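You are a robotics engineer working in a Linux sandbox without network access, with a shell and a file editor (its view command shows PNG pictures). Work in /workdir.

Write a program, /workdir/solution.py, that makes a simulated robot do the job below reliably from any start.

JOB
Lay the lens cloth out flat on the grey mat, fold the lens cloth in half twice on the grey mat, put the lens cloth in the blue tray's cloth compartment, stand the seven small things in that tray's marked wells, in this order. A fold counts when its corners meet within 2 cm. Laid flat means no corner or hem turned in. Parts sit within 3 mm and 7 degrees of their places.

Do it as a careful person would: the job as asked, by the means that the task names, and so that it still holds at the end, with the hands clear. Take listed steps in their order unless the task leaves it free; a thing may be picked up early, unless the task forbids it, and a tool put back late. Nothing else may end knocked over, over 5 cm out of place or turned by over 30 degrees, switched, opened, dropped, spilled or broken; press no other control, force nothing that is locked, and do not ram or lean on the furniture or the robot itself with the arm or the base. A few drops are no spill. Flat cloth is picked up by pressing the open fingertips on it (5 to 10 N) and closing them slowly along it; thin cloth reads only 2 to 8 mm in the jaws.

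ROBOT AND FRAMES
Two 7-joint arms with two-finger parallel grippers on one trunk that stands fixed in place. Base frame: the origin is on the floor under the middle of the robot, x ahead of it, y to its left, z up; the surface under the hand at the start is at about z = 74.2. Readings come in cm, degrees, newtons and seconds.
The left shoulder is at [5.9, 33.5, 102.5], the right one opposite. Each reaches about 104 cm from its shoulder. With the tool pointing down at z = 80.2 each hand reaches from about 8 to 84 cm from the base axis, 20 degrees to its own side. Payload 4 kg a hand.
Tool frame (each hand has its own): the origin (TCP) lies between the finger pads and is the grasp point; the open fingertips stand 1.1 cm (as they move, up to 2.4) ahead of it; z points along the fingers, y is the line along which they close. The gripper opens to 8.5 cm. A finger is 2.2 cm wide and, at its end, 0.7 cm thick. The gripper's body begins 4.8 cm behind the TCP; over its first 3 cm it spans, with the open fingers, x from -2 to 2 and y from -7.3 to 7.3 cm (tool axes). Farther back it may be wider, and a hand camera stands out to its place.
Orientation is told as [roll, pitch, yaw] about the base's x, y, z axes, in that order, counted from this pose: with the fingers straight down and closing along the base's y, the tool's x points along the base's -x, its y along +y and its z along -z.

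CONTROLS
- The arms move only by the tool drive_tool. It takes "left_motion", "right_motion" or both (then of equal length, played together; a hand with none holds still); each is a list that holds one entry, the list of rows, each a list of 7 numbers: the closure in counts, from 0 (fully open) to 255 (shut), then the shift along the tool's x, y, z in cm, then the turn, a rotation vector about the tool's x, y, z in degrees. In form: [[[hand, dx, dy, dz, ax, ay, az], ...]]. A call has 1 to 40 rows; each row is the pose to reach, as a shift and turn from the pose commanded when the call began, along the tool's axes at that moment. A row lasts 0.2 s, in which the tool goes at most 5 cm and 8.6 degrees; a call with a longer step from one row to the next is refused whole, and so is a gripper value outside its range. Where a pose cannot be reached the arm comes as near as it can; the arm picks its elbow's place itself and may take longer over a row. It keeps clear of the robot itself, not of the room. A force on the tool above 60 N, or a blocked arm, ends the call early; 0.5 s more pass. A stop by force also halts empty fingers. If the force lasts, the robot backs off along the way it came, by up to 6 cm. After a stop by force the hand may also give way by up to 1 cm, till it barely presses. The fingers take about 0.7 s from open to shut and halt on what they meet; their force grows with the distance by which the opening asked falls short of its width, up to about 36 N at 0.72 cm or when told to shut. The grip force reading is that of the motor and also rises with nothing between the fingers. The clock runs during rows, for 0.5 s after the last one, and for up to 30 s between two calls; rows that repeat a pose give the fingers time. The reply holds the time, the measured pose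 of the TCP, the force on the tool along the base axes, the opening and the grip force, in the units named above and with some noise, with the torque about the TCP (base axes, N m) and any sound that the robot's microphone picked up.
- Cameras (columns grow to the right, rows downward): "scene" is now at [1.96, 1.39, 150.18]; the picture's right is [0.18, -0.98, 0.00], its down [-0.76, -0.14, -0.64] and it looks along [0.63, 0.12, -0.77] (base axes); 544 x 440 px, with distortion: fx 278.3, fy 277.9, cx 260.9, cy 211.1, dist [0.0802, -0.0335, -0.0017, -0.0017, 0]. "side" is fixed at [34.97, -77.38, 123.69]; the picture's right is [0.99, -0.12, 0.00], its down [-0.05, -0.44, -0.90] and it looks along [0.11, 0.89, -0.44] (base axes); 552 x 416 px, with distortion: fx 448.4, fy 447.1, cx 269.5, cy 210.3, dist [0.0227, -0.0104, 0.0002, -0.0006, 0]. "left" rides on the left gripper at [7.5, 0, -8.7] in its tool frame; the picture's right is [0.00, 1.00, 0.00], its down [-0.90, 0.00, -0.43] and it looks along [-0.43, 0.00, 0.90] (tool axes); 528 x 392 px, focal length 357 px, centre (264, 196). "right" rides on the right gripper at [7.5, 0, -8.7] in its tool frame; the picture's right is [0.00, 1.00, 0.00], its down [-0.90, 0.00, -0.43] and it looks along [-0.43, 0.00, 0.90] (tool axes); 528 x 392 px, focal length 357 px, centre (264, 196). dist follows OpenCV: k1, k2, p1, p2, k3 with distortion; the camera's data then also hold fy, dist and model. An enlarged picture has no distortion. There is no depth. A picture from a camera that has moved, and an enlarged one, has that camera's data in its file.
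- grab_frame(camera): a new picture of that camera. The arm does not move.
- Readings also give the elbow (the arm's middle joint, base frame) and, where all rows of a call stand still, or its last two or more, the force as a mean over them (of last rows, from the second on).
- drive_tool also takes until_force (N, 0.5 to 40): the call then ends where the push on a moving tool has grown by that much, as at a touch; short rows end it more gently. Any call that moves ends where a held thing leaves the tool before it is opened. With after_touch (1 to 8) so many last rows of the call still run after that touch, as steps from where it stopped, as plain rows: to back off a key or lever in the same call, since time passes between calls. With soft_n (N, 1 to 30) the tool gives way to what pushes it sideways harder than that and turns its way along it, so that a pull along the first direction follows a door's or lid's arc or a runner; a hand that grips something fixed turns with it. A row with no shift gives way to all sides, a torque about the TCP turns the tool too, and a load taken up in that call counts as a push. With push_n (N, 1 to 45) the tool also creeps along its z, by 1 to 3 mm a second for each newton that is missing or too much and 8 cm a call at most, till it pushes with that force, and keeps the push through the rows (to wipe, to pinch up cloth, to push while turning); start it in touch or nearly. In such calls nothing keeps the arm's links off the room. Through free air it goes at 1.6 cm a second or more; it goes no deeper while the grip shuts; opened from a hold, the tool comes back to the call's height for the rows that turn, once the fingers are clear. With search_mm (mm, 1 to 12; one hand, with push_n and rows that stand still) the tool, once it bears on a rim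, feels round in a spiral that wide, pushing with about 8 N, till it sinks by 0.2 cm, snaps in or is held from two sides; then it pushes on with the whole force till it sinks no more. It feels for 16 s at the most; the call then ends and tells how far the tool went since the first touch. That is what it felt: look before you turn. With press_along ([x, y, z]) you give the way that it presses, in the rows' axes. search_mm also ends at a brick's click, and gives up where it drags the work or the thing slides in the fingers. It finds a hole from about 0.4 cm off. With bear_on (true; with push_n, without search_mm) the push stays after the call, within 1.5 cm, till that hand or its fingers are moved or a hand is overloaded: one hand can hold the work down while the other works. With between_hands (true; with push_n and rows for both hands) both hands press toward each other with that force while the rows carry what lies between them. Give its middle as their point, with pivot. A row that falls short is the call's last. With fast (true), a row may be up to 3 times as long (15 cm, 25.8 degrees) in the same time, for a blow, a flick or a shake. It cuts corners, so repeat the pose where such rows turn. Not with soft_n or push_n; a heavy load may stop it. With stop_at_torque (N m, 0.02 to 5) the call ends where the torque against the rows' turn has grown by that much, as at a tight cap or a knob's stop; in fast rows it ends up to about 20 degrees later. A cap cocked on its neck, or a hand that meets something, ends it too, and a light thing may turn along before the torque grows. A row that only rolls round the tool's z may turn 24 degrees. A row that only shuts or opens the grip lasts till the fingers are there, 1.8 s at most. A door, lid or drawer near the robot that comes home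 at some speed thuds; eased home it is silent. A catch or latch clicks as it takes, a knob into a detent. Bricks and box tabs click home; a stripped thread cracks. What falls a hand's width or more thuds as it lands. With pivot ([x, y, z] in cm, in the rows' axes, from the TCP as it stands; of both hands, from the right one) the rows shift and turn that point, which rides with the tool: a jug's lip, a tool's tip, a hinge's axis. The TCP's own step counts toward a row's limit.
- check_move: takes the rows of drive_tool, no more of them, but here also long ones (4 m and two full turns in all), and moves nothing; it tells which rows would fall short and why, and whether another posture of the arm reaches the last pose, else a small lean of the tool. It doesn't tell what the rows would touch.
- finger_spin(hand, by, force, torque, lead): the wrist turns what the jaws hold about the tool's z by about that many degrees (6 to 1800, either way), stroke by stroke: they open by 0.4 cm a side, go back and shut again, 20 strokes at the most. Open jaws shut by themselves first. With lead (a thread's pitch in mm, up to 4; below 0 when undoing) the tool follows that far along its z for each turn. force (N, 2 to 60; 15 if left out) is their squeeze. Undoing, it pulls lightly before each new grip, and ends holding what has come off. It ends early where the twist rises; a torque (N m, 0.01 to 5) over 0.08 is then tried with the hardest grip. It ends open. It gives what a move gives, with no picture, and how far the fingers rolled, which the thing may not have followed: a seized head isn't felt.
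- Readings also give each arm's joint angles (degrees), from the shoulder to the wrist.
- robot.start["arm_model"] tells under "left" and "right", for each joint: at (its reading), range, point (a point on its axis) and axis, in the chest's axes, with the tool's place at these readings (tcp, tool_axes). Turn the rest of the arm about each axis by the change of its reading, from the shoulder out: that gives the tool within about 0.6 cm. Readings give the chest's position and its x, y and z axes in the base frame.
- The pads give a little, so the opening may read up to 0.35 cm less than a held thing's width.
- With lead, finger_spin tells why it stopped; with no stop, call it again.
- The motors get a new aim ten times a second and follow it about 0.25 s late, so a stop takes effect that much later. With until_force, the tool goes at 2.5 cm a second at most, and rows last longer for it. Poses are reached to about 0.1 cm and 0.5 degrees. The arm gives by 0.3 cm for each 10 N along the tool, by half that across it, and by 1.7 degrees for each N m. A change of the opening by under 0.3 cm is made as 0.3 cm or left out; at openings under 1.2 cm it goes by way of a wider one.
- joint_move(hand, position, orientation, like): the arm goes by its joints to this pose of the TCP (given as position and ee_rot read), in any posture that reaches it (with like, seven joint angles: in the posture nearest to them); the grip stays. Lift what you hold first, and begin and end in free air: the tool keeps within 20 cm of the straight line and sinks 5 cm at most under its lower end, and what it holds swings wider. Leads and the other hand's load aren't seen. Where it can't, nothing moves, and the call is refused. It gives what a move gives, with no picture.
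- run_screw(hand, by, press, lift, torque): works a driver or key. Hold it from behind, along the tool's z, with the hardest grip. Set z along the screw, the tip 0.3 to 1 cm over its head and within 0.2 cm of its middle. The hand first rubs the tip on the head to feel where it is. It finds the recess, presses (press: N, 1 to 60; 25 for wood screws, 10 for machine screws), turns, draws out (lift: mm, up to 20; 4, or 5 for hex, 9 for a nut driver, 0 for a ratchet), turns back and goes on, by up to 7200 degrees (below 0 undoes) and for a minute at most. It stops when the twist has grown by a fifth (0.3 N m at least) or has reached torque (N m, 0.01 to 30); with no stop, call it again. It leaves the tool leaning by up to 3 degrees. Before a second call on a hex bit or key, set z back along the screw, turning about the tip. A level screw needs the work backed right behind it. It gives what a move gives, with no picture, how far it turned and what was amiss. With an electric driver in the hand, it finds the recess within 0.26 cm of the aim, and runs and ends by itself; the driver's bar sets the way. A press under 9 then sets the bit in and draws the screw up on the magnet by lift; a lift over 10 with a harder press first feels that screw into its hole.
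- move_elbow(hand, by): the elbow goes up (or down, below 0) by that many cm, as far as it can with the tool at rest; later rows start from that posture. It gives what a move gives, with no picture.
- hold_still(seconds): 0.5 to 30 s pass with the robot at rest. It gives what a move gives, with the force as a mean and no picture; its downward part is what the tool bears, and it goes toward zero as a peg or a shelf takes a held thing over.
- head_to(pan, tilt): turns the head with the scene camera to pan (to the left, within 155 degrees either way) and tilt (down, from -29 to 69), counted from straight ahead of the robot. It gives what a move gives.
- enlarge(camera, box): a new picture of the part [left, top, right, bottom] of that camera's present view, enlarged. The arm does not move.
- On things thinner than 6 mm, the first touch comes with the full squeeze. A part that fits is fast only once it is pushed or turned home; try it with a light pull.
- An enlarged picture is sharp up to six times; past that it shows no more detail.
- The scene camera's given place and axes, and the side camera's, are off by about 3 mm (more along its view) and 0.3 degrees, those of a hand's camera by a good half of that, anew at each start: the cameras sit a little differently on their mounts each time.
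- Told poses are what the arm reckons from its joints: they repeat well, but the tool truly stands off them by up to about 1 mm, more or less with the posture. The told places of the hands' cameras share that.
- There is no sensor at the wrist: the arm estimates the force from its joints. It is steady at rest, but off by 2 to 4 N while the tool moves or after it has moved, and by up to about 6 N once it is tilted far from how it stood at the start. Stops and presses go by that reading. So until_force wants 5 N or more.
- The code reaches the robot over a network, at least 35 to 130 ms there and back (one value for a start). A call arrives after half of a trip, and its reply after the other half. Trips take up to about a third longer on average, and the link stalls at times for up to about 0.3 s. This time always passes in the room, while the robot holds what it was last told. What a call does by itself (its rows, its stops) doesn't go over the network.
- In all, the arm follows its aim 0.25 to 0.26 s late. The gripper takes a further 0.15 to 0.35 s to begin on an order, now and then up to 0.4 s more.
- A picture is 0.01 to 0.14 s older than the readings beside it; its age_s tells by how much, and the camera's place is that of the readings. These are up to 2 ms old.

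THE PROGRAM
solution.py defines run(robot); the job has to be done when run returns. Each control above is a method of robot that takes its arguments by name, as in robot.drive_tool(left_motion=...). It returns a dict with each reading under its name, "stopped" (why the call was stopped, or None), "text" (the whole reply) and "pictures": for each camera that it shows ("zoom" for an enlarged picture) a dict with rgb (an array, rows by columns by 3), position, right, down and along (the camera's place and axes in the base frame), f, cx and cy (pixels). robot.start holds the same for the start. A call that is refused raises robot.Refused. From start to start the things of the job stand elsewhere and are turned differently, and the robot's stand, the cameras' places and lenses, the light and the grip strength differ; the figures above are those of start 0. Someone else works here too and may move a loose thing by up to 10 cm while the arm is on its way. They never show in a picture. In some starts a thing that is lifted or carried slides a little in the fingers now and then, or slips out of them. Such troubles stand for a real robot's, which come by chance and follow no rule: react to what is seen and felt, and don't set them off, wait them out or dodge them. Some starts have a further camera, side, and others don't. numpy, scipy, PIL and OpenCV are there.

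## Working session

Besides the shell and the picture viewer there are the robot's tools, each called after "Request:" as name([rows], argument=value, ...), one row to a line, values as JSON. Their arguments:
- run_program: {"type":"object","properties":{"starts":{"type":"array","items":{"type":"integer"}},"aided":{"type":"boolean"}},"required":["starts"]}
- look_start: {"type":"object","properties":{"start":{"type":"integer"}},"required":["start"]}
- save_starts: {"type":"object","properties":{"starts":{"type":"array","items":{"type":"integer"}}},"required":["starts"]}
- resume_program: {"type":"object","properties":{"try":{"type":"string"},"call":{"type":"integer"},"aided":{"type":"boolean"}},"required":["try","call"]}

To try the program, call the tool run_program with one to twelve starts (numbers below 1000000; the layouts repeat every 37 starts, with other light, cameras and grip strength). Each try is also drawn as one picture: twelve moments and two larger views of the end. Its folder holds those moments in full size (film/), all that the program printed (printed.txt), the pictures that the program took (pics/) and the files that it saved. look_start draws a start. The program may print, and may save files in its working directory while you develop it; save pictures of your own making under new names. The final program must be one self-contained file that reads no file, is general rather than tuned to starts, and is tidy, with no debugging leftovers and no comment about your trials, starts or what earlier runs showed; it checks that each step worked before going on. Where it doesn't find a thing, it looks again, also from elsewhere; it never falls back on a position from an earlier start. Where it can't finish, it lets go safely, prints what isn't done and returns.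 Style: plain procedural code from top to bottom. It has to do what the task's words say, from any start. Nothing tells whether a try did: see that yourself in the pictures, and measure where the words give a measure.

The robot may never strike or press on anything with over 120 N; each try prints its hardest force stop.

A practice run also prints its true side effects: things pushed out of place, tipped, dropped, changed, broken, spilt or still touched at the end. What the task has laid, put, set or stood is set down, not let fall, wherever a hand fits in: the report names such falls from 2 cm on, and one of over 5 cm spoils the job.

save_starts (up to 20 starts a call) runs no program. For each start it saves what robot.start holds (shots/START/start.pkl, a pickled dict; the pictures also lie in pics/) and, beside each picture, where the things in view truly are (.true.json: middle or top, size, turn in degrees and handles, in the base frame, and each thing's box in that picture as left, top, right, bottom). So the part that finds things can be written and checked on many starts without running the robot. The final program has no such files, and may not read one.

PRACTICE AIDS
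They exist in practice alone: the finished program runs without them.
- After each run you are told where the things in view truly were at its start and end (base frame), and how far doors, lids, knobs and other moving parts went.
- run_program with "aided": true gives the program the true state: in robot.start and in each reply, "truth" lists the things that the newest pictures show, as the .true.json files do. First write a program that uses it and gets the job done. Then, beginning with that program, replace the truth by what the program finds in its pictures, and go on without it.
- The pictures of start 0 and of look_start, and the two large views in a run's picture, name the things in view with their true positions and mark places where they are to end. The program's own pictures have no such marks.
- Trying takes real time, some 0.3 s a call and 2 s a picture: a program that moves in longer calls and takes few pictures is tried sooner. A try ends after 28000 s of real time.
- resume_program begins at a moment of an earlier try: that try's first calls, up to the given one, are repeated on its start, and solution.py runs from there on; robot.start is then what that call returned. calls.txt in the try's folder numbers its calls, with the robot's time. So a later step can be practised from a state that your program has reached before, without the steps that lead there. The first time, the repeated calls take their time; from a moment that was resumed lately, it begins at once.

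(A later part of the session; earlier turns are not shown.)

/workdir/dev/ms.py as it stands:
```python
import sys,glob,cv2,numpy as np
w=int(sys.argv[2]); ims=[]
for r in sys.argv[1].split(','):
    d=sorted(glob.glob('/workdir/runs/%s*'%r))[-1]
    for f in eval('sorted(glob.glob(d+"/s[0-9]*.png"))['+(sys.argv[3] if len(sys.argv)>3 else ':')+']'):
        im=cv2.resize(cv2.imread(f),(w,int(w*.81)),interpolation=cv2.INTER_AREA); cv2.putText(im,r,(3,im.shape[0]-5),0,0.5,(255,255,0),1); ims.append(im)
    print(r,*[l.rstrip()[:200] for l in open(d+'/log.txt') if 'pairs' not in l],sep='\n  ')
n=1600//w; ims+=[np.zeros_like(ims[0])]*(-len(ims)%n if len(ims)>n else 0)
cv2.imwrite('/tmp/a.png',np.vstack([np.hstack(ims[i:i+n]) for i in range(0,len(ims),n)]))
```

Request:
resume_program(try="066_start40", call=124, aided=true)

```text
start 40: the program ran to its end; ended at 364 s after 60 calls; force stops 0; side effects: none; picture: runs/067_start40/film.png
truly, at the start (base frame, cm): lens cloth middle [67.0, 28.2, 75.9], its own corners [[61.4, 36.9, 74.1], [68.5, 30.5, 74.1], [72.9, 15.4, 74.1], [63.7, 25.0, 76.2]], 20% lying open; grey mat top [51.5, -5.5, 74.2], turned -90.0 degrees; blue tray's cloth compartment top [44.8, -37.5, 74.4], turned -90.0 degrees; air blower middle [49.9, 32.1, 79.2], turned -85.0 degrees; lens fluid bottle middle [42.6, 27.9, 78.6], turned -23.0 degrees; swab tube middle [37.2, 18.6, 78.5], turned -102.0 degrees; pen torch middle [35.2, 23.0, 78.1], turned -118.0 degrees; lens brush middle [44.2, 23.0, 78.4], turned -74.0 degrees; cover glass box middle [48.1, 17.1, 76.5], turned -14.0 degrees; cover glass box middle [37.0, 38.6, 76.5], turned 97.0 degrees
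truly, at the end (base frame, cm): lens cloth middle [44.3, -38.0, 75.1], its own corners [[37.2, -31.1, 74.5], [36.7, -31.7, 74.5], [35.7, -33.1, 74.5], [38.3, -32.4, 74.9]], 24% lying open; grey mat top [51.5, -5.5, 74.2], turned -90.0 degrees; blue tray's cloth compartment top [44.8, -37.5, 74.4], turned -90.0 degrees; air blower middle [49.9, 32.1, 79.2], turned -85.0 degrees; lens fluid bottle middle [42.6, 27.9, 78.6], turned -23.0 degrees; swab tube middle [37.2, 18.6, 78.5], turned -102.0 degrees; pen torch middle [35.2, 23.0, 78.1], turned -118.0 degrees; lens brush middle [44.2, 23.0, 78.4], turned -74.0 degrees; cover glass box middle [48.1, 17.1, 76.5], turned -14.0 degrees; cover glass box middle [37.0, 38.6, 76.5], turned 97.0 degrees; lens care tray middle [50.0, -37.5, 75.7], turned -90.0 degrees
```

```bash
cd /workdir; python3 dev/ms.py 067 400
```

```text
067
  #7 t=267 rt=8 FOLD1 True [14.9 30.2] [-13.3 -13.4] [[0.0, 0.0, 74.3], [0.2, -0.9, 74.3], [0.3, 29.5, 74.3], [-0.1, 28.8, 74.3]] P 0.92 0.81 XY 30.4 top 76.7
     hems [[-13.33, -2.53], [-13.45, 4.72]] [0.36 0.3 ] strength 24.413473
     hems [[-13.31, -2.53], [-13.44, 4.72]] [0.9  0.96] strength 51.649925
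     hems [[-13.27, -2.53], [-13.38, 4.72]] [1.29 1.32] strength 55.35505
     shut right w 0.32 pitch 22 lean [22. -0.] err [ 0.  -0.1  0.7]
  #30 t=301 rt=100   shut [-14.9 -10.1] [[0.0, 0.0, 74.3], [0.0, -0.5, 74.3], [-0.5, 22.5, 74.3], [0.2, 21.8, 74.4]] P 0.5 0.99 XY 23.01 top 77.0
     shut left w 0.36 pitch 18 lean [-18.  -1.] err [-0.  -0.4  0.5]
  #37 t=315 rt=167   shut [-13.4 -10.5] [[0.0, 0.0, 74.3], [0.8, -0.3, 74.4], [-0.5, 23.2, 74.3], [1.4, 23.1, 74.4]] P 0.85 1.9 XY 23.54 top 78.5
  #40 t=318 rt=193   hung [-13.1   0.3] [[0.0, 0.0, 77.5], [0.8, -0.4, 77.4], [-0.3, -0.0, 77.6], [1.4, 1.6, 78.4]] P 0.89 2.33 XY 2.33 top 91.9
        w [0.32, 0.32] 12.8
  #48 t=339 rt=270 FOLD2 True [15.9 14.8] [-12.2   7.5] [[0.0, 0.0, 74.3], [0.7, 0.1, 74.3], [-0.9, 0.2, 74.3], [0.7, 0.0, 74.5]] P 0.71 1.61 XY 1.61 top 76.9
     scoop w 1.01
  #60 t=364 rt=379 TRAY [16.2 14.9] [-14.8 -26.2] [[0.0, 0.0, 74.5], [0.5, 0.6, 74.5], [-1.0, -1.4, 74.5], [1.6, -0.7, 74.9]] P 0.78 2.69 XY 2.69 top 77.7
```

View /tmp/a.png

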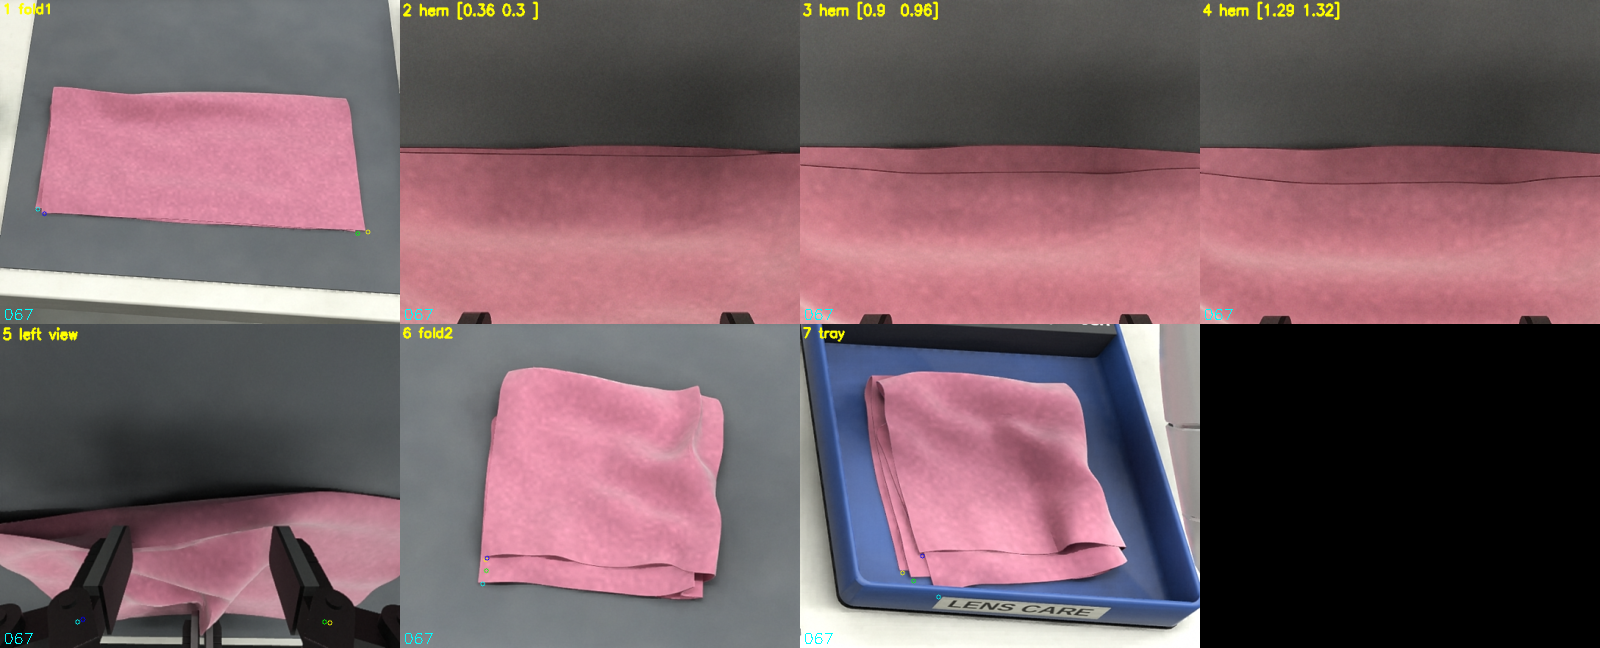

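```bash
cd /workdir; ls; ls dev; wc -l dev/base.py dev/cam.py dev/bench.py dev/see.py dev/things.py dev/cloth.py dev/fold.py; cat dev/mk.sh; cat dev/base.py dev/cam.py dev/bench.py
```

```text
dev
pics
runs
shots
solution.py
start0
summ.py
base.py
bench.py
cam.py
chk.py
cloth.py
dbg.py
dcloth.py
dfold.py
dthings.py
e1.py
e10.py
e11.py
e12.py
e13.py
e14.py
e15.py
e16.py
e17.py
e18.py
e19.py
e2.py
e20.py
e21.py
e22.py
e23.py
e24.py
e25.py
e26.py
e27.py
e28.py
e29.py
e3.py
e30.py
e31.py
e32.py
e33.py
e34.py
e35.py
e36.py
e37.py
e38.py
e39.py
e4.py
e40.py
e41.py
e42.py
e43.py
e44.py
e45.py
e46.py
e47.py
e5.py
e6.py
e7.py
e8.py
e9.py
ecommon.py
fold.py
fold_041.py
fold_060.py
fold_old.py
lib.py
log.sh
mk.sh
ms.py
replay.py
rs.py
rt.py
s1.py
s2.py
s3.py
s4.py
s5.py
s6.py
see.py
sheet.py
sheet2.py
ss.py
t_col.py
t_see.py
t_see2.py
t_see3.py
t_well.py
t_well2.py
things.py
tobs.py
truths.py
vs.py
x0.py
x1.py
x2.py
  239 dev/base.py
   86 dev/cam.py
  154 dev/bench.py
  291 dev/see.py
  217 dev/things.py
  338 dev/cloth.py
  163 dev/fold.py
 1488 total
cd /workdir; F=""; for f in "$@"; do F="$F dev/$f.py"; done; cat dev/base.py dev/cam.py dev/bench.py $F > solution.py; python3 dev/chk.py
import itertools
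import math
import re

import cv2
import numpy as np
from scipy import ndimage, optimize
from scipy.spatial.transform import Rotation as Rot

HANDS = ("left", "right")
CAMERAS = ("left", "right", "scene")
OTHER = {"left": "right", "right": "left"}
SIDE = {"left": 1, "right": -1}
SHOULDER = {"left": np.array([6.0, 33.0, 102.5]), "right": np.array([6.0, -33.0, 102.5])}
UPPER_ARM, FOREARM, WRIST_TO_TCP = 42.08, 31.43, 30.95
ARM_SPAN = (25.0, 71.0)
WRIST_SWING = 160.0
FULL_OPENING = 8.53
TABLE_TOP = 74.0
MAT_TOP = 74.2
MAT_HALF = 19.0
WHITE_OVER_MAT = np.array([2.22, 2.14, 1.99])
CLOTH_SIDE = 30.0
CELL = 0.2
PINCH_OPENING = 5.5
UP = np.array([0.0, 0.0, 1.0])
S = {}


# ---------------------------------------------------------------- geometry

def vec(*parts):
    return np.concatenate([np.ravel(p) for p in parts]).astype(float)


def norm(v):
    return float(np.linalg.norm(v))


def unit(v):
    return np.asarray(v, float) / (norm(v) + 1e-12)


def heading(v):
    return math.degrees(math.atan2(v[1], v[0]))


def toward(degrees):
    return vec(math.cos(math.radians(degrees)), math.sin(math.radians(degrees)))


def left_of(v):
    return vec(-v[1], v[0])


def wrap(degrees, period=360.0):
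    return (degrees + period / 2) % period - period / 2


def tool_axes(yaw, lean=(0.0, 0.0)):
    """Tool axes for a yaw and a lean (a level vector in degrees: where the fingers point)."""
    tilt = Rot.from_rotvec([lean[1], -lean[0], 0.0], degrees=True)
    return (tilt * Rot.from_euler("z", yaw, degrees=True)).as_matrix() @ np.diag([-1.0, 1.0, -1.0])


def angle_between(a, b):
    return math.degrees(math.acos(np.clip((np.trace(a.T @ b) - 1) / 2, -1, 1)))


# ---------------------------------------------------------------- arms

def note(reply):
    S["now"] = reply
    return reply


def pos(hand):
    return vec(S["now"][hand + "_position"])


def axes(hand):
    return Rot.from_euler("xyz", S["now"][hand + "_ee_rot"], degrees=True).as_matrix() @ tool_axes(0)


def width(hand):
    return S["now"][hand + "_grip_width"]


def bearing(hand, p):
    return heading(p[:2] - SHOULDER[hand][:2])


def attitude(hand):
    """Present yaw (unwound as the wrist joint stands) and lean."""
    R = axes(hand)
    lean = unit(R[:2, 2]) * math.degrees(math.acos(np.clip(-R[2, 2], -1, 1)))
    yaw = heading(-(tool_axes(0) @ tool_axes(0, lean).T @ R)[:, 0])
    wrist = S["now"][hand + "_joint angles"][6]
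    expected = bearing(hand, pos(hand)) - 180 + (wrist if hand == "right" else -wrist)
    return expected + wrap(yaw - expected), lean


def wrist_yaw(hand, p, yaw):
    """The same yaw, unwound into the wrist's range at p."""
    middle = bearing(hand, p) - 180
    return middle + wrap(yaw - middle)


def swing(hand, p, yaw):
    """How far the wrist is turned from the middle of its range."""
    return yaw - bearing(hand, p) + 180


def wrist_place(p, lean):
    a = math.radians(norm(lean))
    return p - WRIST_TO_TCP * vec(math.sin(a) * unit(lean), -math.cos(a))


def arm_points(hand, p, lean):
    """Points along the forearm and the hand, with the elbow up."""
    wrist = wrist_place(p, lean_to_reach(hand, p, lean))
    out, span = unit(wrist - SHOULDER[hand]), norm(wrist - SHOULDER[hand])
    along = (UPPER_ARM ** 2 - FOREARM ** 2 + span ** 2) / (2 * span)
    elbow = SHOULDER[hand] + along * out + math.sqrt(max(UPPER_ARM ** 2 - along ** 2, 0)) * unit(UP - out[2] * out)
    return np.r_[np.linspace(elbow, wrist, 8), np.linspace(wrist, 0.75 * p + 0.25 * wrist, 8)]


def arms_apart(plans):
    """The least distance between the two arms' middle lines at their planned places on the bench."""
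    a, b = (arm_points(h, vec(plans[h]["xy"], 76.5), plans[h]["lean"]) for h in HANDS)
    return np.linalg.norm(a[:, None] - b, axis=-1).min()


def overreach(hand, p, lean):
    """By how much the wrist would be too far from the shoulder (above 0) or too near it (below 0)."""
    span = norm(wrist_place(p, lean) - SHOULDER[hand])
    return span - np.clip(span, *ARM_SPAN)


def lean_to_reach(hand, p, lean=(0.0, 0.0)):
    """The lean, with as much more of it to or from the shoulder as the arm needs to get to p."""
    lean = vec(lean)
    sign = np.sign(overreach(hand, p, lean))
    if not sign:
        return lean
    out, least, most = sign * toward(bearing(hand, p)), 0.0, max(80 - norm(lean), 1.0)
    for _ in range(11):
        more = (least + most) / 2
        least, most = (more, most) if sign * overreach(hand, p, lean + more * out) > 0 else (least, more)
    return lean + most * out


def counts(opening):
    return float(np.clip(255 * (1 - opening / FULL_OPENING), 0, 255))


def play(paths, **options):
    """Plays rows given per hand as (position, axes, opening) in the base frame."""
    first, total = 0, len(next(iter(paths.values())))
    while first < total:
        gap = max(max(norm(path[first][0] - pos(h)) / 4.7, angle_between(path[first][1], axes(h)) / 8.2)
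                  for h, path in paths.items())
        lead = min(int(gap), 20)
        motions = {}
        for hand, path in paths.items():
            p0, R0 = pos(hand), axes(hand)
            rows = [vec(counts(g), R0.T @ (p - p0), Rot.from_matrix(R0.T @ R).as_rotvec(degrees=True))
                    for p, R, g in path[first:first + 40 - lead]]
            rows = [vec(rows[0][0], rows[0][1:] * (k + 1) / (lead + 1)) for k in range(lead)] + rows
            motions[hand + "_motion"] = [[row.tolist() for row in rows]]
            S["opening"][hand] = FULL_OPENING * (1 - rows[-1][0] / 255)
        stopped = note(S["robot"].drive_tool(**motions, **options))["stopped"] or ""
        if stopped and "left the tool" not in stopped:
            return stopped
        row = re.search(r"row (\d+)", stopped)
        first += max(int(row.group(1)) - lead, 1) if row else 40 - lead
    return None


def move(routes, step=4.5, turn=7.8, rest=0, **options):
    """Moves hands together through waypoints: dicts with any of p, yaw, lean, opening, step."""
    at = {h: dict(zip(("yaw", "lean"), attitude(h)), p=pos(h), opening=S["opening"][h]) for h in routes}
    paths = {h: [] for h in routes}

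    def between(h, a, b, t):
        p = a["p"] + t * (b["p"] - a["p"])
        lean = lean_to_reach(h, p, a["lean"] + t * (b["lean"] - a["lean"]))
        return p, tool_axes(a["yaw"] + t * (b["yaw"] - a["yaw"]), lean), b["opening"]

    for ways in zip(*routes.values()):
        to = {h: {**at[h], "step": step, **way} for h, way in zip(routes, ways)}
        ts = np.linspace(0, 1, 41)
        effort = np.zeros(40)
        for h in routes:
            to[h]["p"], to[h]["lean"] = vec(to[h]["p"]), vec(to[h]["lean"])
            poses = [between(h, at[h], to[h], t) for t in ts]
            effort = np.maximum(effort, [max(norm(b[0] - a[0]) / to[h]["step"], angle_between(a[1], b[1]) / turn, 1e-6)
                                         for a, b in zip(poses, poses[1:])])
        done = vec(0, np.cumsum(effort))
        for t in np.interp(np.linspace(0, done[-1], math.ceil(done[-1]) + 1)[1:], done, ts):
            for h in routes:
                paths[h].append(between(h, at[h], to[h], t))
        at = to
    return play({h: path + [path[-1]] * rest for h, path in paths.items()}, **options)


def go(hand, *ways, **options):
    return move({hand: ways}, **options)


def begin(robot):
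    S.update(robot=robot, now=robot.start, opening={h: FULL_OPENING for h in HANDS},
             mount=np.zeros(6), white={camera: 200.0 for camera in CAMERAS}, loose=[], stowed=[])


def settle_posture(hand, p, yaw):
    """Goes by the joints to an upright, elbow-up posture."""
    side = 1 if hand == "right" else -1
    b = bearing(hand, p)
    like = [side * b, 20, 0, 85, 0, 75, side * wrap(yaw - b + 180)]
    note(S["robot"].joint_move(hand=hand, position=p.tolist(), orientation=[0, 0, wrap(yaw)], like=like))


def tip_ahead(opening):
    """How far the fingertips stand ahead of the TCP."""
    return 2.4 - 5.7 * (0.9945 - math.sqrt(1 - (opening / 11.4 - 0.1045) ** 2))


def gripper_gap(p, R, opening, balls):
    """The least gap between the gripper at a pose and balls given as rows of x, y, z, radius."""
    if not len(balls):
        return 99.0
    half = opening / 2
    boxes = np.array([[-1.1, 1.1, half + 0.8, -2.0, 2.4], [-1.9, 1.9, min(half + 3.2, 7.3), -4.8, -1.5],
                      [-2.0, 2.0, 7.3, -7.8, -4.8], [-4.5, 4.5, 4.5, -35.0, -7.8], [0.0, 9.2, 2.5, -11.0, -7.0]])
    x, y, z = ((balls[:, :3] - p) @ R).T[:, :, None]
    outside = np.maximum([np.maximum(boxes[:, 0] - x, x - boxes[:, 1]), abs(y) - boxes[:, 2],
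                          np.maximum(boxes[:, 3] - z, z - boxes[:, 4])], 0)
    return float((np.linalg.norm(outside, axis=0) - balls[:, 3:]).min())


# ---------------------------------------------------------------- cameras

def lens(pic):
    K = np.array([[pic["f"], 0, pic["cx"]], [0, pic.get("fy", pic["f"]), pic["cy"]], [0, 0, 1.0]])
    return K, np.asarray(pic.get("dist", np.zeros(5)), float)


def frame_of(pic):
    return np.array([pic["right"], pic["down"], pic["along"]], float)


def project(pic, points):
    """Pixel places (column, row) of points in the base frame."""
    q = (np.asarray(points, float) - pic["position"]) @ frame_of(pic).T
    depth = np.maximum(q[..., 2], 1e-3)
    x, y = q[..., 0] / depth, q[..., 1] / depth
    K, (k1, k2, p1, p2, k3) = lens(pic)
    r2 = np.minimum(x * x + y * y, 2.0)
    radial = 1 + r2 * (k1 + r2 * (k2 + r2 * k3))
    x, y = x * radial + 2 * p1 * x * y + p2 * (r2 + 2 * x * x), y * radial + p1 * (r2 + 2 * y * y) + 2 * p2 * x * y
    return np.stack([K[0, 0] * x + K[0, 2] - 0.5, K[1, 1] * y + K[1, 2] - 0.5], -1)


def rays(pic, pixels):
    pixels = np.asarray(pixels, float)
    flat = cv2.undistortPoints(pixels.reshape(-1, 1, 2) + 0.5, *lens(pic)).reshape(-1, 2)
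    d = np.c_[flat, np.ones(len(flat))] @ frame_of(pic)
    return (d / np.linalg.norm(d, axis=1, keepdims=True)).reshape(pixels.shape[:-1] + (3,))


def on_level(pic, pixels, z):
    """Where the pixels' rays meet the height z."""
    d = rays(pic, pixels)
    return (pic["position"] + d * (z - pic["position"][2]) / np.minimum(d[..., 2:], -1e-3))[..., :2]


def level_grid(centre, half, z, cell):
    """Points of a level square, laid out as seen from above with x up and y to the left."""
    steps = np.arange(half, -half - cell / 2, -cell)
    x, y = np.meshgrid(centre[0] + steps, centre[1] + steps, indexing="ij")
    return np.stack([x, y, np.full_like(x, z)], -1)


def sample(pic, image, points, outside=0):
    uv = project(pic, points).astype(np.float32)
    return cv2.remap(image, uv[..., 0], uv[..., 1], cv2.INTER_LINEAR, borderValue=outside)


def remounted(pic, mount):
    """The picture with its camera shifted (cm) and turned (degrees) along the camera's own axes."""
    frame = frame_of(pic)
    right, down, along = Rot.from_rotvec(mount[3:], degrees=True).as_matrix().T @ frame
    return {**pic, "position": pic["position"] + mount[:3] @ frame, "right": right, "down": down, "along": along}


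def corrected(pic, camera):
    """The picture with its camera's true place and with "tone": its colours as shares of the table's white."""
    tone = (pic["rgb"] / S["white"][camera]).astype(np.float32)
    return {**remounted(pic, S["mount"] * (camera == "scene")), "tone": tone}


def photo(camera):
    return corrected(S["robot"].grab_frame(camera=camera)["pictures"][camera], camera)


def zoom(camera, pic, points):
    """An enlarged picture that holds the given points; pic is the camera's present whole view."""
    size = vec(pic["rgb"].shape[1::-1])
    uv = project(pic, np.reshape(points, (-1, 3)))
    half = min(max(np.ptp(uv, axis=0) / size), 1.0) * size / 2
    middle = np.clip((uv.min(0) + uv.max(0)) / 2, half, size - half)
    reply = S["robot"].enlarge(camera=camera, box=vec(middle - half, middle + half).tolist())
    return corrected(reply["pictures"]["zoom"], camera)


def pinkness(pic):
    r, g, b = np.moveaxis(cv2.GaussianBlur(pic["tone"], (0, 0), 0.8), -1, 0)
    return np.minimum((r - g) / 0.34, (b - g) / 0.11) / (r + 0.05)


def largest(mask):
    """The largest connected part of a mask, without its specks."""
    labels, count = ndimage.label(ndimage.binary_opening(mask, np.ones((2, 2))))
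    return labels == 1 + np.argmax(np.bincount(labels.ravel(), minlength=2)[1:])


# ---------------------------------------------------------------- the bench

def on_bench(x, y):
    """Base place of a point given from the mat's middle: x away from the robot, y to its left."""
    return S["mat"] + x * toward(S["yaw"]) + y * toward(S["yaw"] + 90)


def from_bench(p):
    d = np.asarray(p)[..., :2] - S["mat"]
    return np.stack([d @ toward(S["yaw"]), d @ toward(S["yaw"] + 90)], -1)


def rough_mat(pic):
    """Middle and turn of the dark square within a light border, or None."""
    grid = level_grid((50, -15), 80, MAT_TOP, 0.5)
    rgb = sample(pic, pic["rgb"], grid).astype(np.float32)
    white = np.percentile(rgb.min(-1), 95)
    light = (rgb.min(-1) > 0.65 * white).astype(np.float32)
    grey = ((rgb.max(-1) < 0.6 * white) & (rgb.min(-1) > 0.6 * rgb.max(-1))).astype(np.float32)
    offsets = level_grid((0, 0), 31, 0, 0.5)[..., :2]
    best = (0.0, None, None)
    for yaw in range(-45, 45, 3):
        out = np.maximum(abs(offsets @ toward(yaw)), abs(offsets @ toward(yaw + 90))) - MAT_HALF
        inside, border = (out < -0.5).astype(np.float32), ((out > 0.5) & (out < 2.5)).astype(np.float32)
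        score = cv2.filter2D(grey, -1, inside / inside.sum()) * cv2.filter2D(light, -1, border / border.sum())
        if score.max() > best[0]:
            best = (score.max(), grid[np.unravel_index(score.argmax(), score.shape)][:2], yaw)
    return best[1:] if best[0] > 0.4 else None


def mat_edges(pic, middle, yaw, span):
    """Points on the mat's edges in a picture, with each one's side (0 to 3)."""
    light = pic["rgb"].astype(np.float32).min(-1)
    across = np.linspace(-span, span, 61)
    points, sides = [], []
    for side in range(4):
        out = toward(yaw + 90 * side)
        for along in np.arange(-18, 18.1, 0.5):
            line = middle + along * left_of(out) + (MAT_HALF + across[:, None]) * out
            profile = sample(pic, light, np.c_[line, np.full(61, MAT_TOP)][None], np.nan)[0]
            dark, bright = profile[:6].mean(), profile[-6:].mean()
            if bright > 1.8 * dark and np.ptp(profile) < 1.25 * (bright - dark):
                share = np.clip((profile - dark) / (bright - dark), 0, 1).mean()
                points.append(middle + along * left_of(out) + (MAT_HALF + span * (1 - 2 * share)) * out)
                sides.append(side)
    return np.reshape(points, (-1, 2)), np.array(sides)


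def edge_misses(points, sides, middle, yaw):
    turn = np.radians(yaw + 90 * sides)
    return ((points - middle) * np.c_[np.cos(turn), np.sin(turn)]).sum(1) - MAT_HALF


def fit_mat(pic, middle, yaw):
    for span in (2.0, 1.0):
        points, sides = mat_edges(pic, middle, yaw, span)
        if len(points) < 80:
            return None
        fit = optimize.least_squares(lambda v: edge_misses(points, sides, v[:2], v[2]), vec(middle, yaw),
                                     loss="soft_l1", f_scale=0.1).x
        middle, yaw = fit[:2], fit[2]
    return middle, yaw


def within_reach(hand, xy, nearest, farthest):
    d = xy - SHOULDER[hand][:2]
    return SHOULDER[hand][:2] + unit(d) * np.clip(norm(d), nearest, farthest)


def parking(hand):
    aside = np.clip(40 - SIDE[hand] * S["mat"][1], 48, 60) if len(S["hands"]) > 1 else 48
    return vec(within_reach(hand, on_bench(0, aside * SIDE[hand]), 36, 56), 108)


def park(*hands):
    """Takes hands up and out of the scene camera's view of the work."""
    routes = {}
    for h in hands or S["hands"]:
        p = parking(h)
        routes[h] = [dict(p=vec(pos(h)[:2], max(pos(h)[2], 96))),
                     dict(p=p, yaw=bearing(h, p) - 180 + 60 * SIDE[h], lean=(0, 0))]
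    if move(routes):
        for h in 2 * list(routes):
            go(h, dict(p=vec(within_reach(h, pos(h)[:2], 30, norm(pos(h) - SHOULDER[h]) - 12), pos(h)[2] + 4)))
            go(h, routes[h][1])


def turn_head(xy):
    d = vec(xy) - photo("scene")["position"][:2]
    note(S["robot"].head_to(pan=heading(d), tilt=min(math.degrees(math.atan2(76, norm(d))), 68)))
    S["scene"] = photo("scene")


def hand_view(hand, target, height, yaw):
    """A picture of the target from the hand's camera, that high above it."""
    p = vec(target[:2] + (7.5 - 0.27 * height) * toward(yaw), target[2] + height - 8.7)
    go(hand, dict(p=p, yaw=wrist_yaw(hand, p, yaw), lean=(0, 0), opening=FULL_OPENING), rest=2)
    return photo(hand)


def find_bench():
    """Finds the mat, clears the view and corrects the scene camera on the mat's edges."""
    for aim in (None, (50, 0), (40, -40), (40, 40)):
        if aim:
            turn_head(aim)
        found = rough_mat(photo("scene"))
        if found:
            break
    else:
        return False
    S["mat"], turn = found
    S["yaw"] = heading(S["mat"]) + wrap(turn - heading(S["mat"]), 90)
    S["hands"] = [h for h in HANDS if norm(S["mat"] - SHOULDER[h][:2]) < 88]
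    for h in S["hands"]:
        settle_posture(h, parking(h), bearing(h, parking(h)) - 180 + 60 * SIDE[h])
    turn_head(on_bench(0, 8))
    found = rough_mat(S["scene"])
    found = found and fit_mat(S["scene"], *found)
    if not found:
        return False
    S["mat"], S["yaw"] = found[0], S["yaw"] + wrap(found[1] - S["yaw"], 90)
    views = [("scene", zoom("scene", S["scene"], level_grid(S["mat"], 23, MAT_TOP, 23)))]
    for h in S["hands"]:
        corner = min((on_bench(x, 15 * SIDE[h]) for x in (-15, 15)),
                     key=lambda c: abs(norm(c - SHOULDER[h][:2]) - 46))
        go(h, dict(p=vec(corner, 102)))
        views += [(h, hand_view(h, vec(corner, MAT_TOP), 34, bearing(h, corner) + turn)) for turn in (90, -90)]
        park(h)
    calibrate(views)
    S["scene"] = photo("scene")
    return True


def calibrate(views):
    """Notes each camera's white, and fits the mat's pose and the scene camera's mount to the mat's edges."""
    for camera, pic in views:
        tones = sample(pic, pic["rgb"].astype(np.float32), level_grid(S["mat"], 17, MAT_TOP, 0.5), (np.nan,) * 3)
        S["white"][camera] = np.nanmedian(tones, axis=(0, 1)) * WHITE_OVER_MAT
    for span in (2.0, 0.8):
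        seen = []
        for camera, pic in views:
            fixed = remounted(pic, S["mount"] * (camera == "scene"))
            points, sides = mat_edges(fixed, S["mat"], S["yaw"], span)
            if len(points):
                seen.append((camera == "scene", pic, project(fixed, np.c_[points, [MAT_TOP] * len(points)]), sides))

        def misses(v):
            return vec(*[edge_misses(on_level(remounted(pic, v[3:] * free), uv, MAT_TOP), sides, v[:2], v[2])
                         for free, pic, uv, sides in seen], v[3:])

        fit = optimize.least_squares(misses, vec(S["mat"], S["yaw"], S["mount"]), loss="soft_l1", f_scale=0.3).x
        S.update(mat=fit[:2], yaw=fit[2], mount=fit[3:])
```

```bash
cd /workdir; cat dev/fold.py
```

```text
# ---------------------------------------------------------------- the cloth: folding it

FOLD_OPENING = 6.6


def outline_beyond(cloth, spot, out):
    """The outline's outermost point on the line through spot along out."""
    near = cloth["outline"][abs((cloth["outline"] - spot) @ left_of(out)) < 1.2]
    return spot + ((near - spot) @ out).max() * out


def edge_of(cloth, side):
    """The middle of one side of the outline (a sign along the bench's x or y), and the way out of it."""
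    frame = frame_round(cloth)
    out = unit(side_middle(frame, vec(side)) - side_middle(frame, -vec(side)))
    tips = [cloth["outline"][np.argmax(cloth["outline"] @ (out + sign * left_of(out)))] for sign in (1, -1)]
    return outline_beyond(cloth, np.mean(tips, axis=0), out), out


def has_size(cloth, deep, wide):
    """Whether the cloth fills a rectangle of about that size along the bench's x and y."""
    if cloth is None:
        return False
    more = frame_size(cloth) - (deep, wide)
    return -1.6 < more.min() and more.max() < 2.4 and cloth["share"] * CLOTH_SIDE ** 2 > 0.88 * deep * wide


def lay_doubled(ends, way, leans, tilt):
    """Lays the cloth that hangs doubled from both hands down along way, the fold last, and lets it go."""
    def stop(h, back, z, share):
        p = vec(ends[h] - back * way, z)
        return dict(p=p, step=2.2, lean=leans[h] - share * tilt * way, yaw=easy_yaw(h, p, attitude(h)[0]))

    move({h: [stop(h, 20, 92, 0)] for h in HANDS}, rest=3)
    move({h: [stop(h, *point) for point in ((19, 89.5, 0.2), (13, 85.5, 0.5), (7, 81.5, 0.8), (3, 78.7, 1), (0, 77.4, 1))]
          for h in HANDS})
    move({h: [dict(opening=3.0)] for h in HANDS}, rest=3)
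    move({h: [dict(p=pos(h) - 5 * axes(h)[:, 2], step=1.5), dict(p=pos(h) - 5 * axes(h)[:, 2] + 8 * UP)] for h in HANDS})


def fold_once(cloth):
    """Lifts the cloth by the middles of its side hems and lays it down doubled, with its hems toward the robot."""
    edges = {h: edge_of(cloth, (0, SIDE[h])) for h in HANDS}
    spots = {h: edge - 1.5 * out for h, (edge, out) in edges.items()}
    across = unit(spots["left"] - spots["right"])
    plans = {h: plan_pinch(h, spots[h], heading(across) + 90, spots[OTHER[h]]) for h in HANDS}
    if len(pinch(plans, FOLD_OPENING)) < 2:
        return let_go(HANDS)
    move({h: [dict(p=vec(spots[h], 92), lean=(0, 0), step=2)] for h in HANDS})
    move({h: [dict(p=pos(h) + vec(2.5 * SIDE[h] * across, 0), step=0.4)] for h in HANDS}, until_force=5)
    half = norm(pos("left") - pos("right")) / 2 - 0.2
    x, y = np.clip(51 - S["mat"][0], -2.0, 12), np.clip(-S["mat"][1] / 4, -1.0, 2.5)
    lay_doubled({h: on_bench(x, y + SIDE[h] * half) for h in HANDS}, toward(S["yaw"]), {h: vec(0, 0) for h in HANDS}, 25)


def edge_plan(hand, spot, inward, pitch):
    """The pose that sets the outer corners of both fingertips on spot, leaning inward by as much of pitch as is in reach."""
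    def plan(degrees):
        a = math.radians(degrees)
        p = vec(spot + (1.05 * math.cos(a) - tip_ahead(FOLD_OPENING) * math.sin(a)) * inward, press_height(FOLD_OPENING, degrees))
        return dict(p=p, xy=p[:2], yaw=wrist_yaw(hand, p, heading(inward)), lean=degrees * inward, pitch=degrees)

    return min(map(plan, range(-4, 31)), key=lambda q: abs(q["pitch"] - pitch) + 9 * abs(overreach(hand, q["p"], q["lean"])))


def stand_over(hand, plan, height):
    go(hand, dict(p=plan["p"] + height * UP, yaw=plan["yaw"], lean=plan["lean"], step=2), rest=1)


def darkest_line(dark):
    """Per column, the row of the smooth line that gathers most of dark; and how far it stands out from other lines."""
    ahead, behind = dark.copy(), dark.copy()
    for k in range(1, dark.shape[1]):
        ahead[:, k] += ndimage.maximum_filter1d(ahead[:, k - 1], 7)
        behind[:, -1 - k] += ndimage.maximum_filter1d(behind[:, -k], 7)
    through = ahead + behind - dark
    return through.argmax(0), (through.max() / dark.shape[1]) / (1.5 * np.median(abs(dark)))


def see_hems(hand, hem, inward):
    """Looks into the doubled cloth's open side; gives, for both fingertips, the outline's place and the upper hem's depth."""
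    along, depth = np.arange(-6, 6, 0.05) + 0.025, np.arange(-2.5, 2.5, 0.03)
    line = np.c_[hem + along[:, None] * left_of(inward), np.full(len(along), MAT_TOP + 0.15)]
    pic = zoom(hand, photo(hand), [line[[0, -1]] + vec(d * inward, 0) for d in (-2, 4)])
    outline = depth[np.argmax(sample(pic, pinkness(pic), line + depth[:, None, None] * vec(inward, 0)) > 0.5, axis=0)]
    line += ndimage.gaussian_filter1d(outline, 5, mode="nearest")[:, None] * vec(inward, 0)
    light = np.log(sample(pic, pic["tone"].sum(-1), line + (depth[:, None, None] + 2.65) * vec(inward, 0)) + 0.02)
    dark = ndimage.gaussian_filter1d(light.reshape(len(depth), -1, 10).mean(-1), 1.3, axis=0, order=2, mode="nearest")
    rows, strength = darkest_line(dark[4:110])
    return line[[47, 192], :2], (depth[rows[[4, 19]] + 4] + 2.65) * (strength > 2.2)


def bare_lower_hem(hand, hem, inward):
    """Rakes the upper hem's middle back till the lower one shows by a strip; gives the pose to pinch both, or None."""
    for _ in range(6):
        stand_over(hand, edge_plan(hand, hem + 1.5 * inward, inward, 22), 5)
        ends, margins = see_hems(hand, hem, inward)
        hem, inward = ends.mean(0), left_of(unit(ends[0] - ends[1]))
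        if margins.min() > 1.15 and margins.mean() < 1.9:
            return edge_plan(hand, hem + 0.25 * inward, inward, 22)
        shift = 1.5 - margins.mean() + (0.3 if margins.mean() < 1.9 else -0.3)
        stand_over(hand, edge_plan(hand, hem + (margins.max() + 1.0) * inward, inward, 0), 1.2)
        go(hand, dict(p=pos(hand) - 3 * UP, step=0.4), until_force=5)
        go(hand, dict(p=pos(hand) + vec(shift * inward, 0), step=0.5), rest=1)
        go(hand, dict(p=pos(hand) + 2 * UP, step=1))
    return None


def press_and_shut(hand, plan):
    go(hand, dict(p=plan["p"] + 1.5 * UP, yaw=plan["yaw"], lean=plan["lean"], step=2), dict(p=plan["p"] + 0.15 * UP, step=1), rest=1)
    play({hand: [(pos(hand), axes(hand), g) for g in (FOLD_OPENING,) * 4 + (0,)]}, push_n=8)
    go(hand, dict(p=pos(hand) + 0.3 * UP, step=1))


def fold_again(cloth):
    """Lifts the doubled cloth by the middles of its hems and of its fold and lays it down in four, toward the tray."""
    (hem, out), (crease, beyond) = edge_of(cloth, (-1, 0)), edge_of(cloth, (1, 0))
    hover({"right": edge_plan("right", hem, -out, 22)}, FOLD_OPENING)
    plans = {"right": bare_lower_hem("right", hem, -out)}
    if plans["right"] is None:
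        return
    press_and_shut("right", plans["right"])
    plans["left"] = edge_plan("left", crease - 0.6 * beyond, -beyond, 18)
    plans["left"]["p"][2] += 0.2
    hover({"left": plans["left"]}, FOLD_OPENING)
    press_and_shut("left", plans["left"])
    spots, leans = {h: pos(h)[:2] for h in HANDS}, {h: plans[h]["lean"] for h in HANDS}
    move({h: [dict(p=vec(spots[h], 81), lean=leans[h], step=1.2)] for h in HANDS}, rest=1)
    if len(holding(HANDS)) < 2:
        return let_go(HANDS)
    move({h: [dict(p=vec(spots[h], 92), lean=leans[h], step=2)] for h in HANDS})
    way = toward(S["yaw"] - 90)
    shift = (5 - (spots["right"] - S["mat"]) @ way) * way
    lay_doubled({h: spots[h] + shift for h in HANDS}, way, leans, 15)


def scoop(hand, edge, inward):
    """Pins the folded cloth with one finger while the other sweeps its last fold up against it: all layers are held."""
    opening = 6.8
    xy = edge + (opening / 2 - 0.7) * inward
    yaw = min((wrist_yaw(hand, xy, heading(inward) + quarter) for quarter in (90, -90)), key=lambda y: abs(swing(hand, xy, y)))
    hover({hand: dict(xy=xy, yaw=yaw, lean=4 * inward)}, opening)
    go(hand, dict(p=vec(xy, MAT_TOP + 0.4 + tip_ahead(opening)), step=1))
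    gaps = vec([opening] * 3, np.linspace(opening, 1.5, 11), [1.5] * 3)
    play({hand: [(pos(hand) + vec((opening - g) / 2 * inward, 0), axes(hand), g * (k < 14)) for k, g in enumerate(gaps)]},
         push_n=8)


def carry_to_tray(cloth):
    """Takes the folded cloth by its last fold, trails it over the tray's wall and lays it in the compartment."""
    hand, (edge, out), way = "right", edge_of(cloth, (0, -1)), toward(S["tray"][2] - 90)
    scoop(hand, edge - 2.2 * left_of(out), -out)
    yaw = attitude(hand)[0] + wrap(heading(way) - heading(out))
    go(hand, dict(p=vec(pos(hand)[:2] + 2 * out, 80), lean=-10 * out, step=1.5), rest=1)
    if not holding([hand]):
        return let_go([hand])
    goal = in_tray(*COMPARTMENT) - 2.2 * left_of(way)
    path = ((-15, 83, 10), (-7, 83, 10), (-1, 81, 10), (3.8, 78.8, 15))
    go(hand, *[dict(p=vec(goal + s * way, z), yaw=yaw, lean=-lean * way, step=1.5) for s, z, lean in path], turn=5)
    go(hand, dict(opening=4), rest=3)
    go(hand, dict(p=pos(hand) - 4 * axes(hand)[:, 2], step=1.5), dict(p=pos(hand) + 10 * UP))
```

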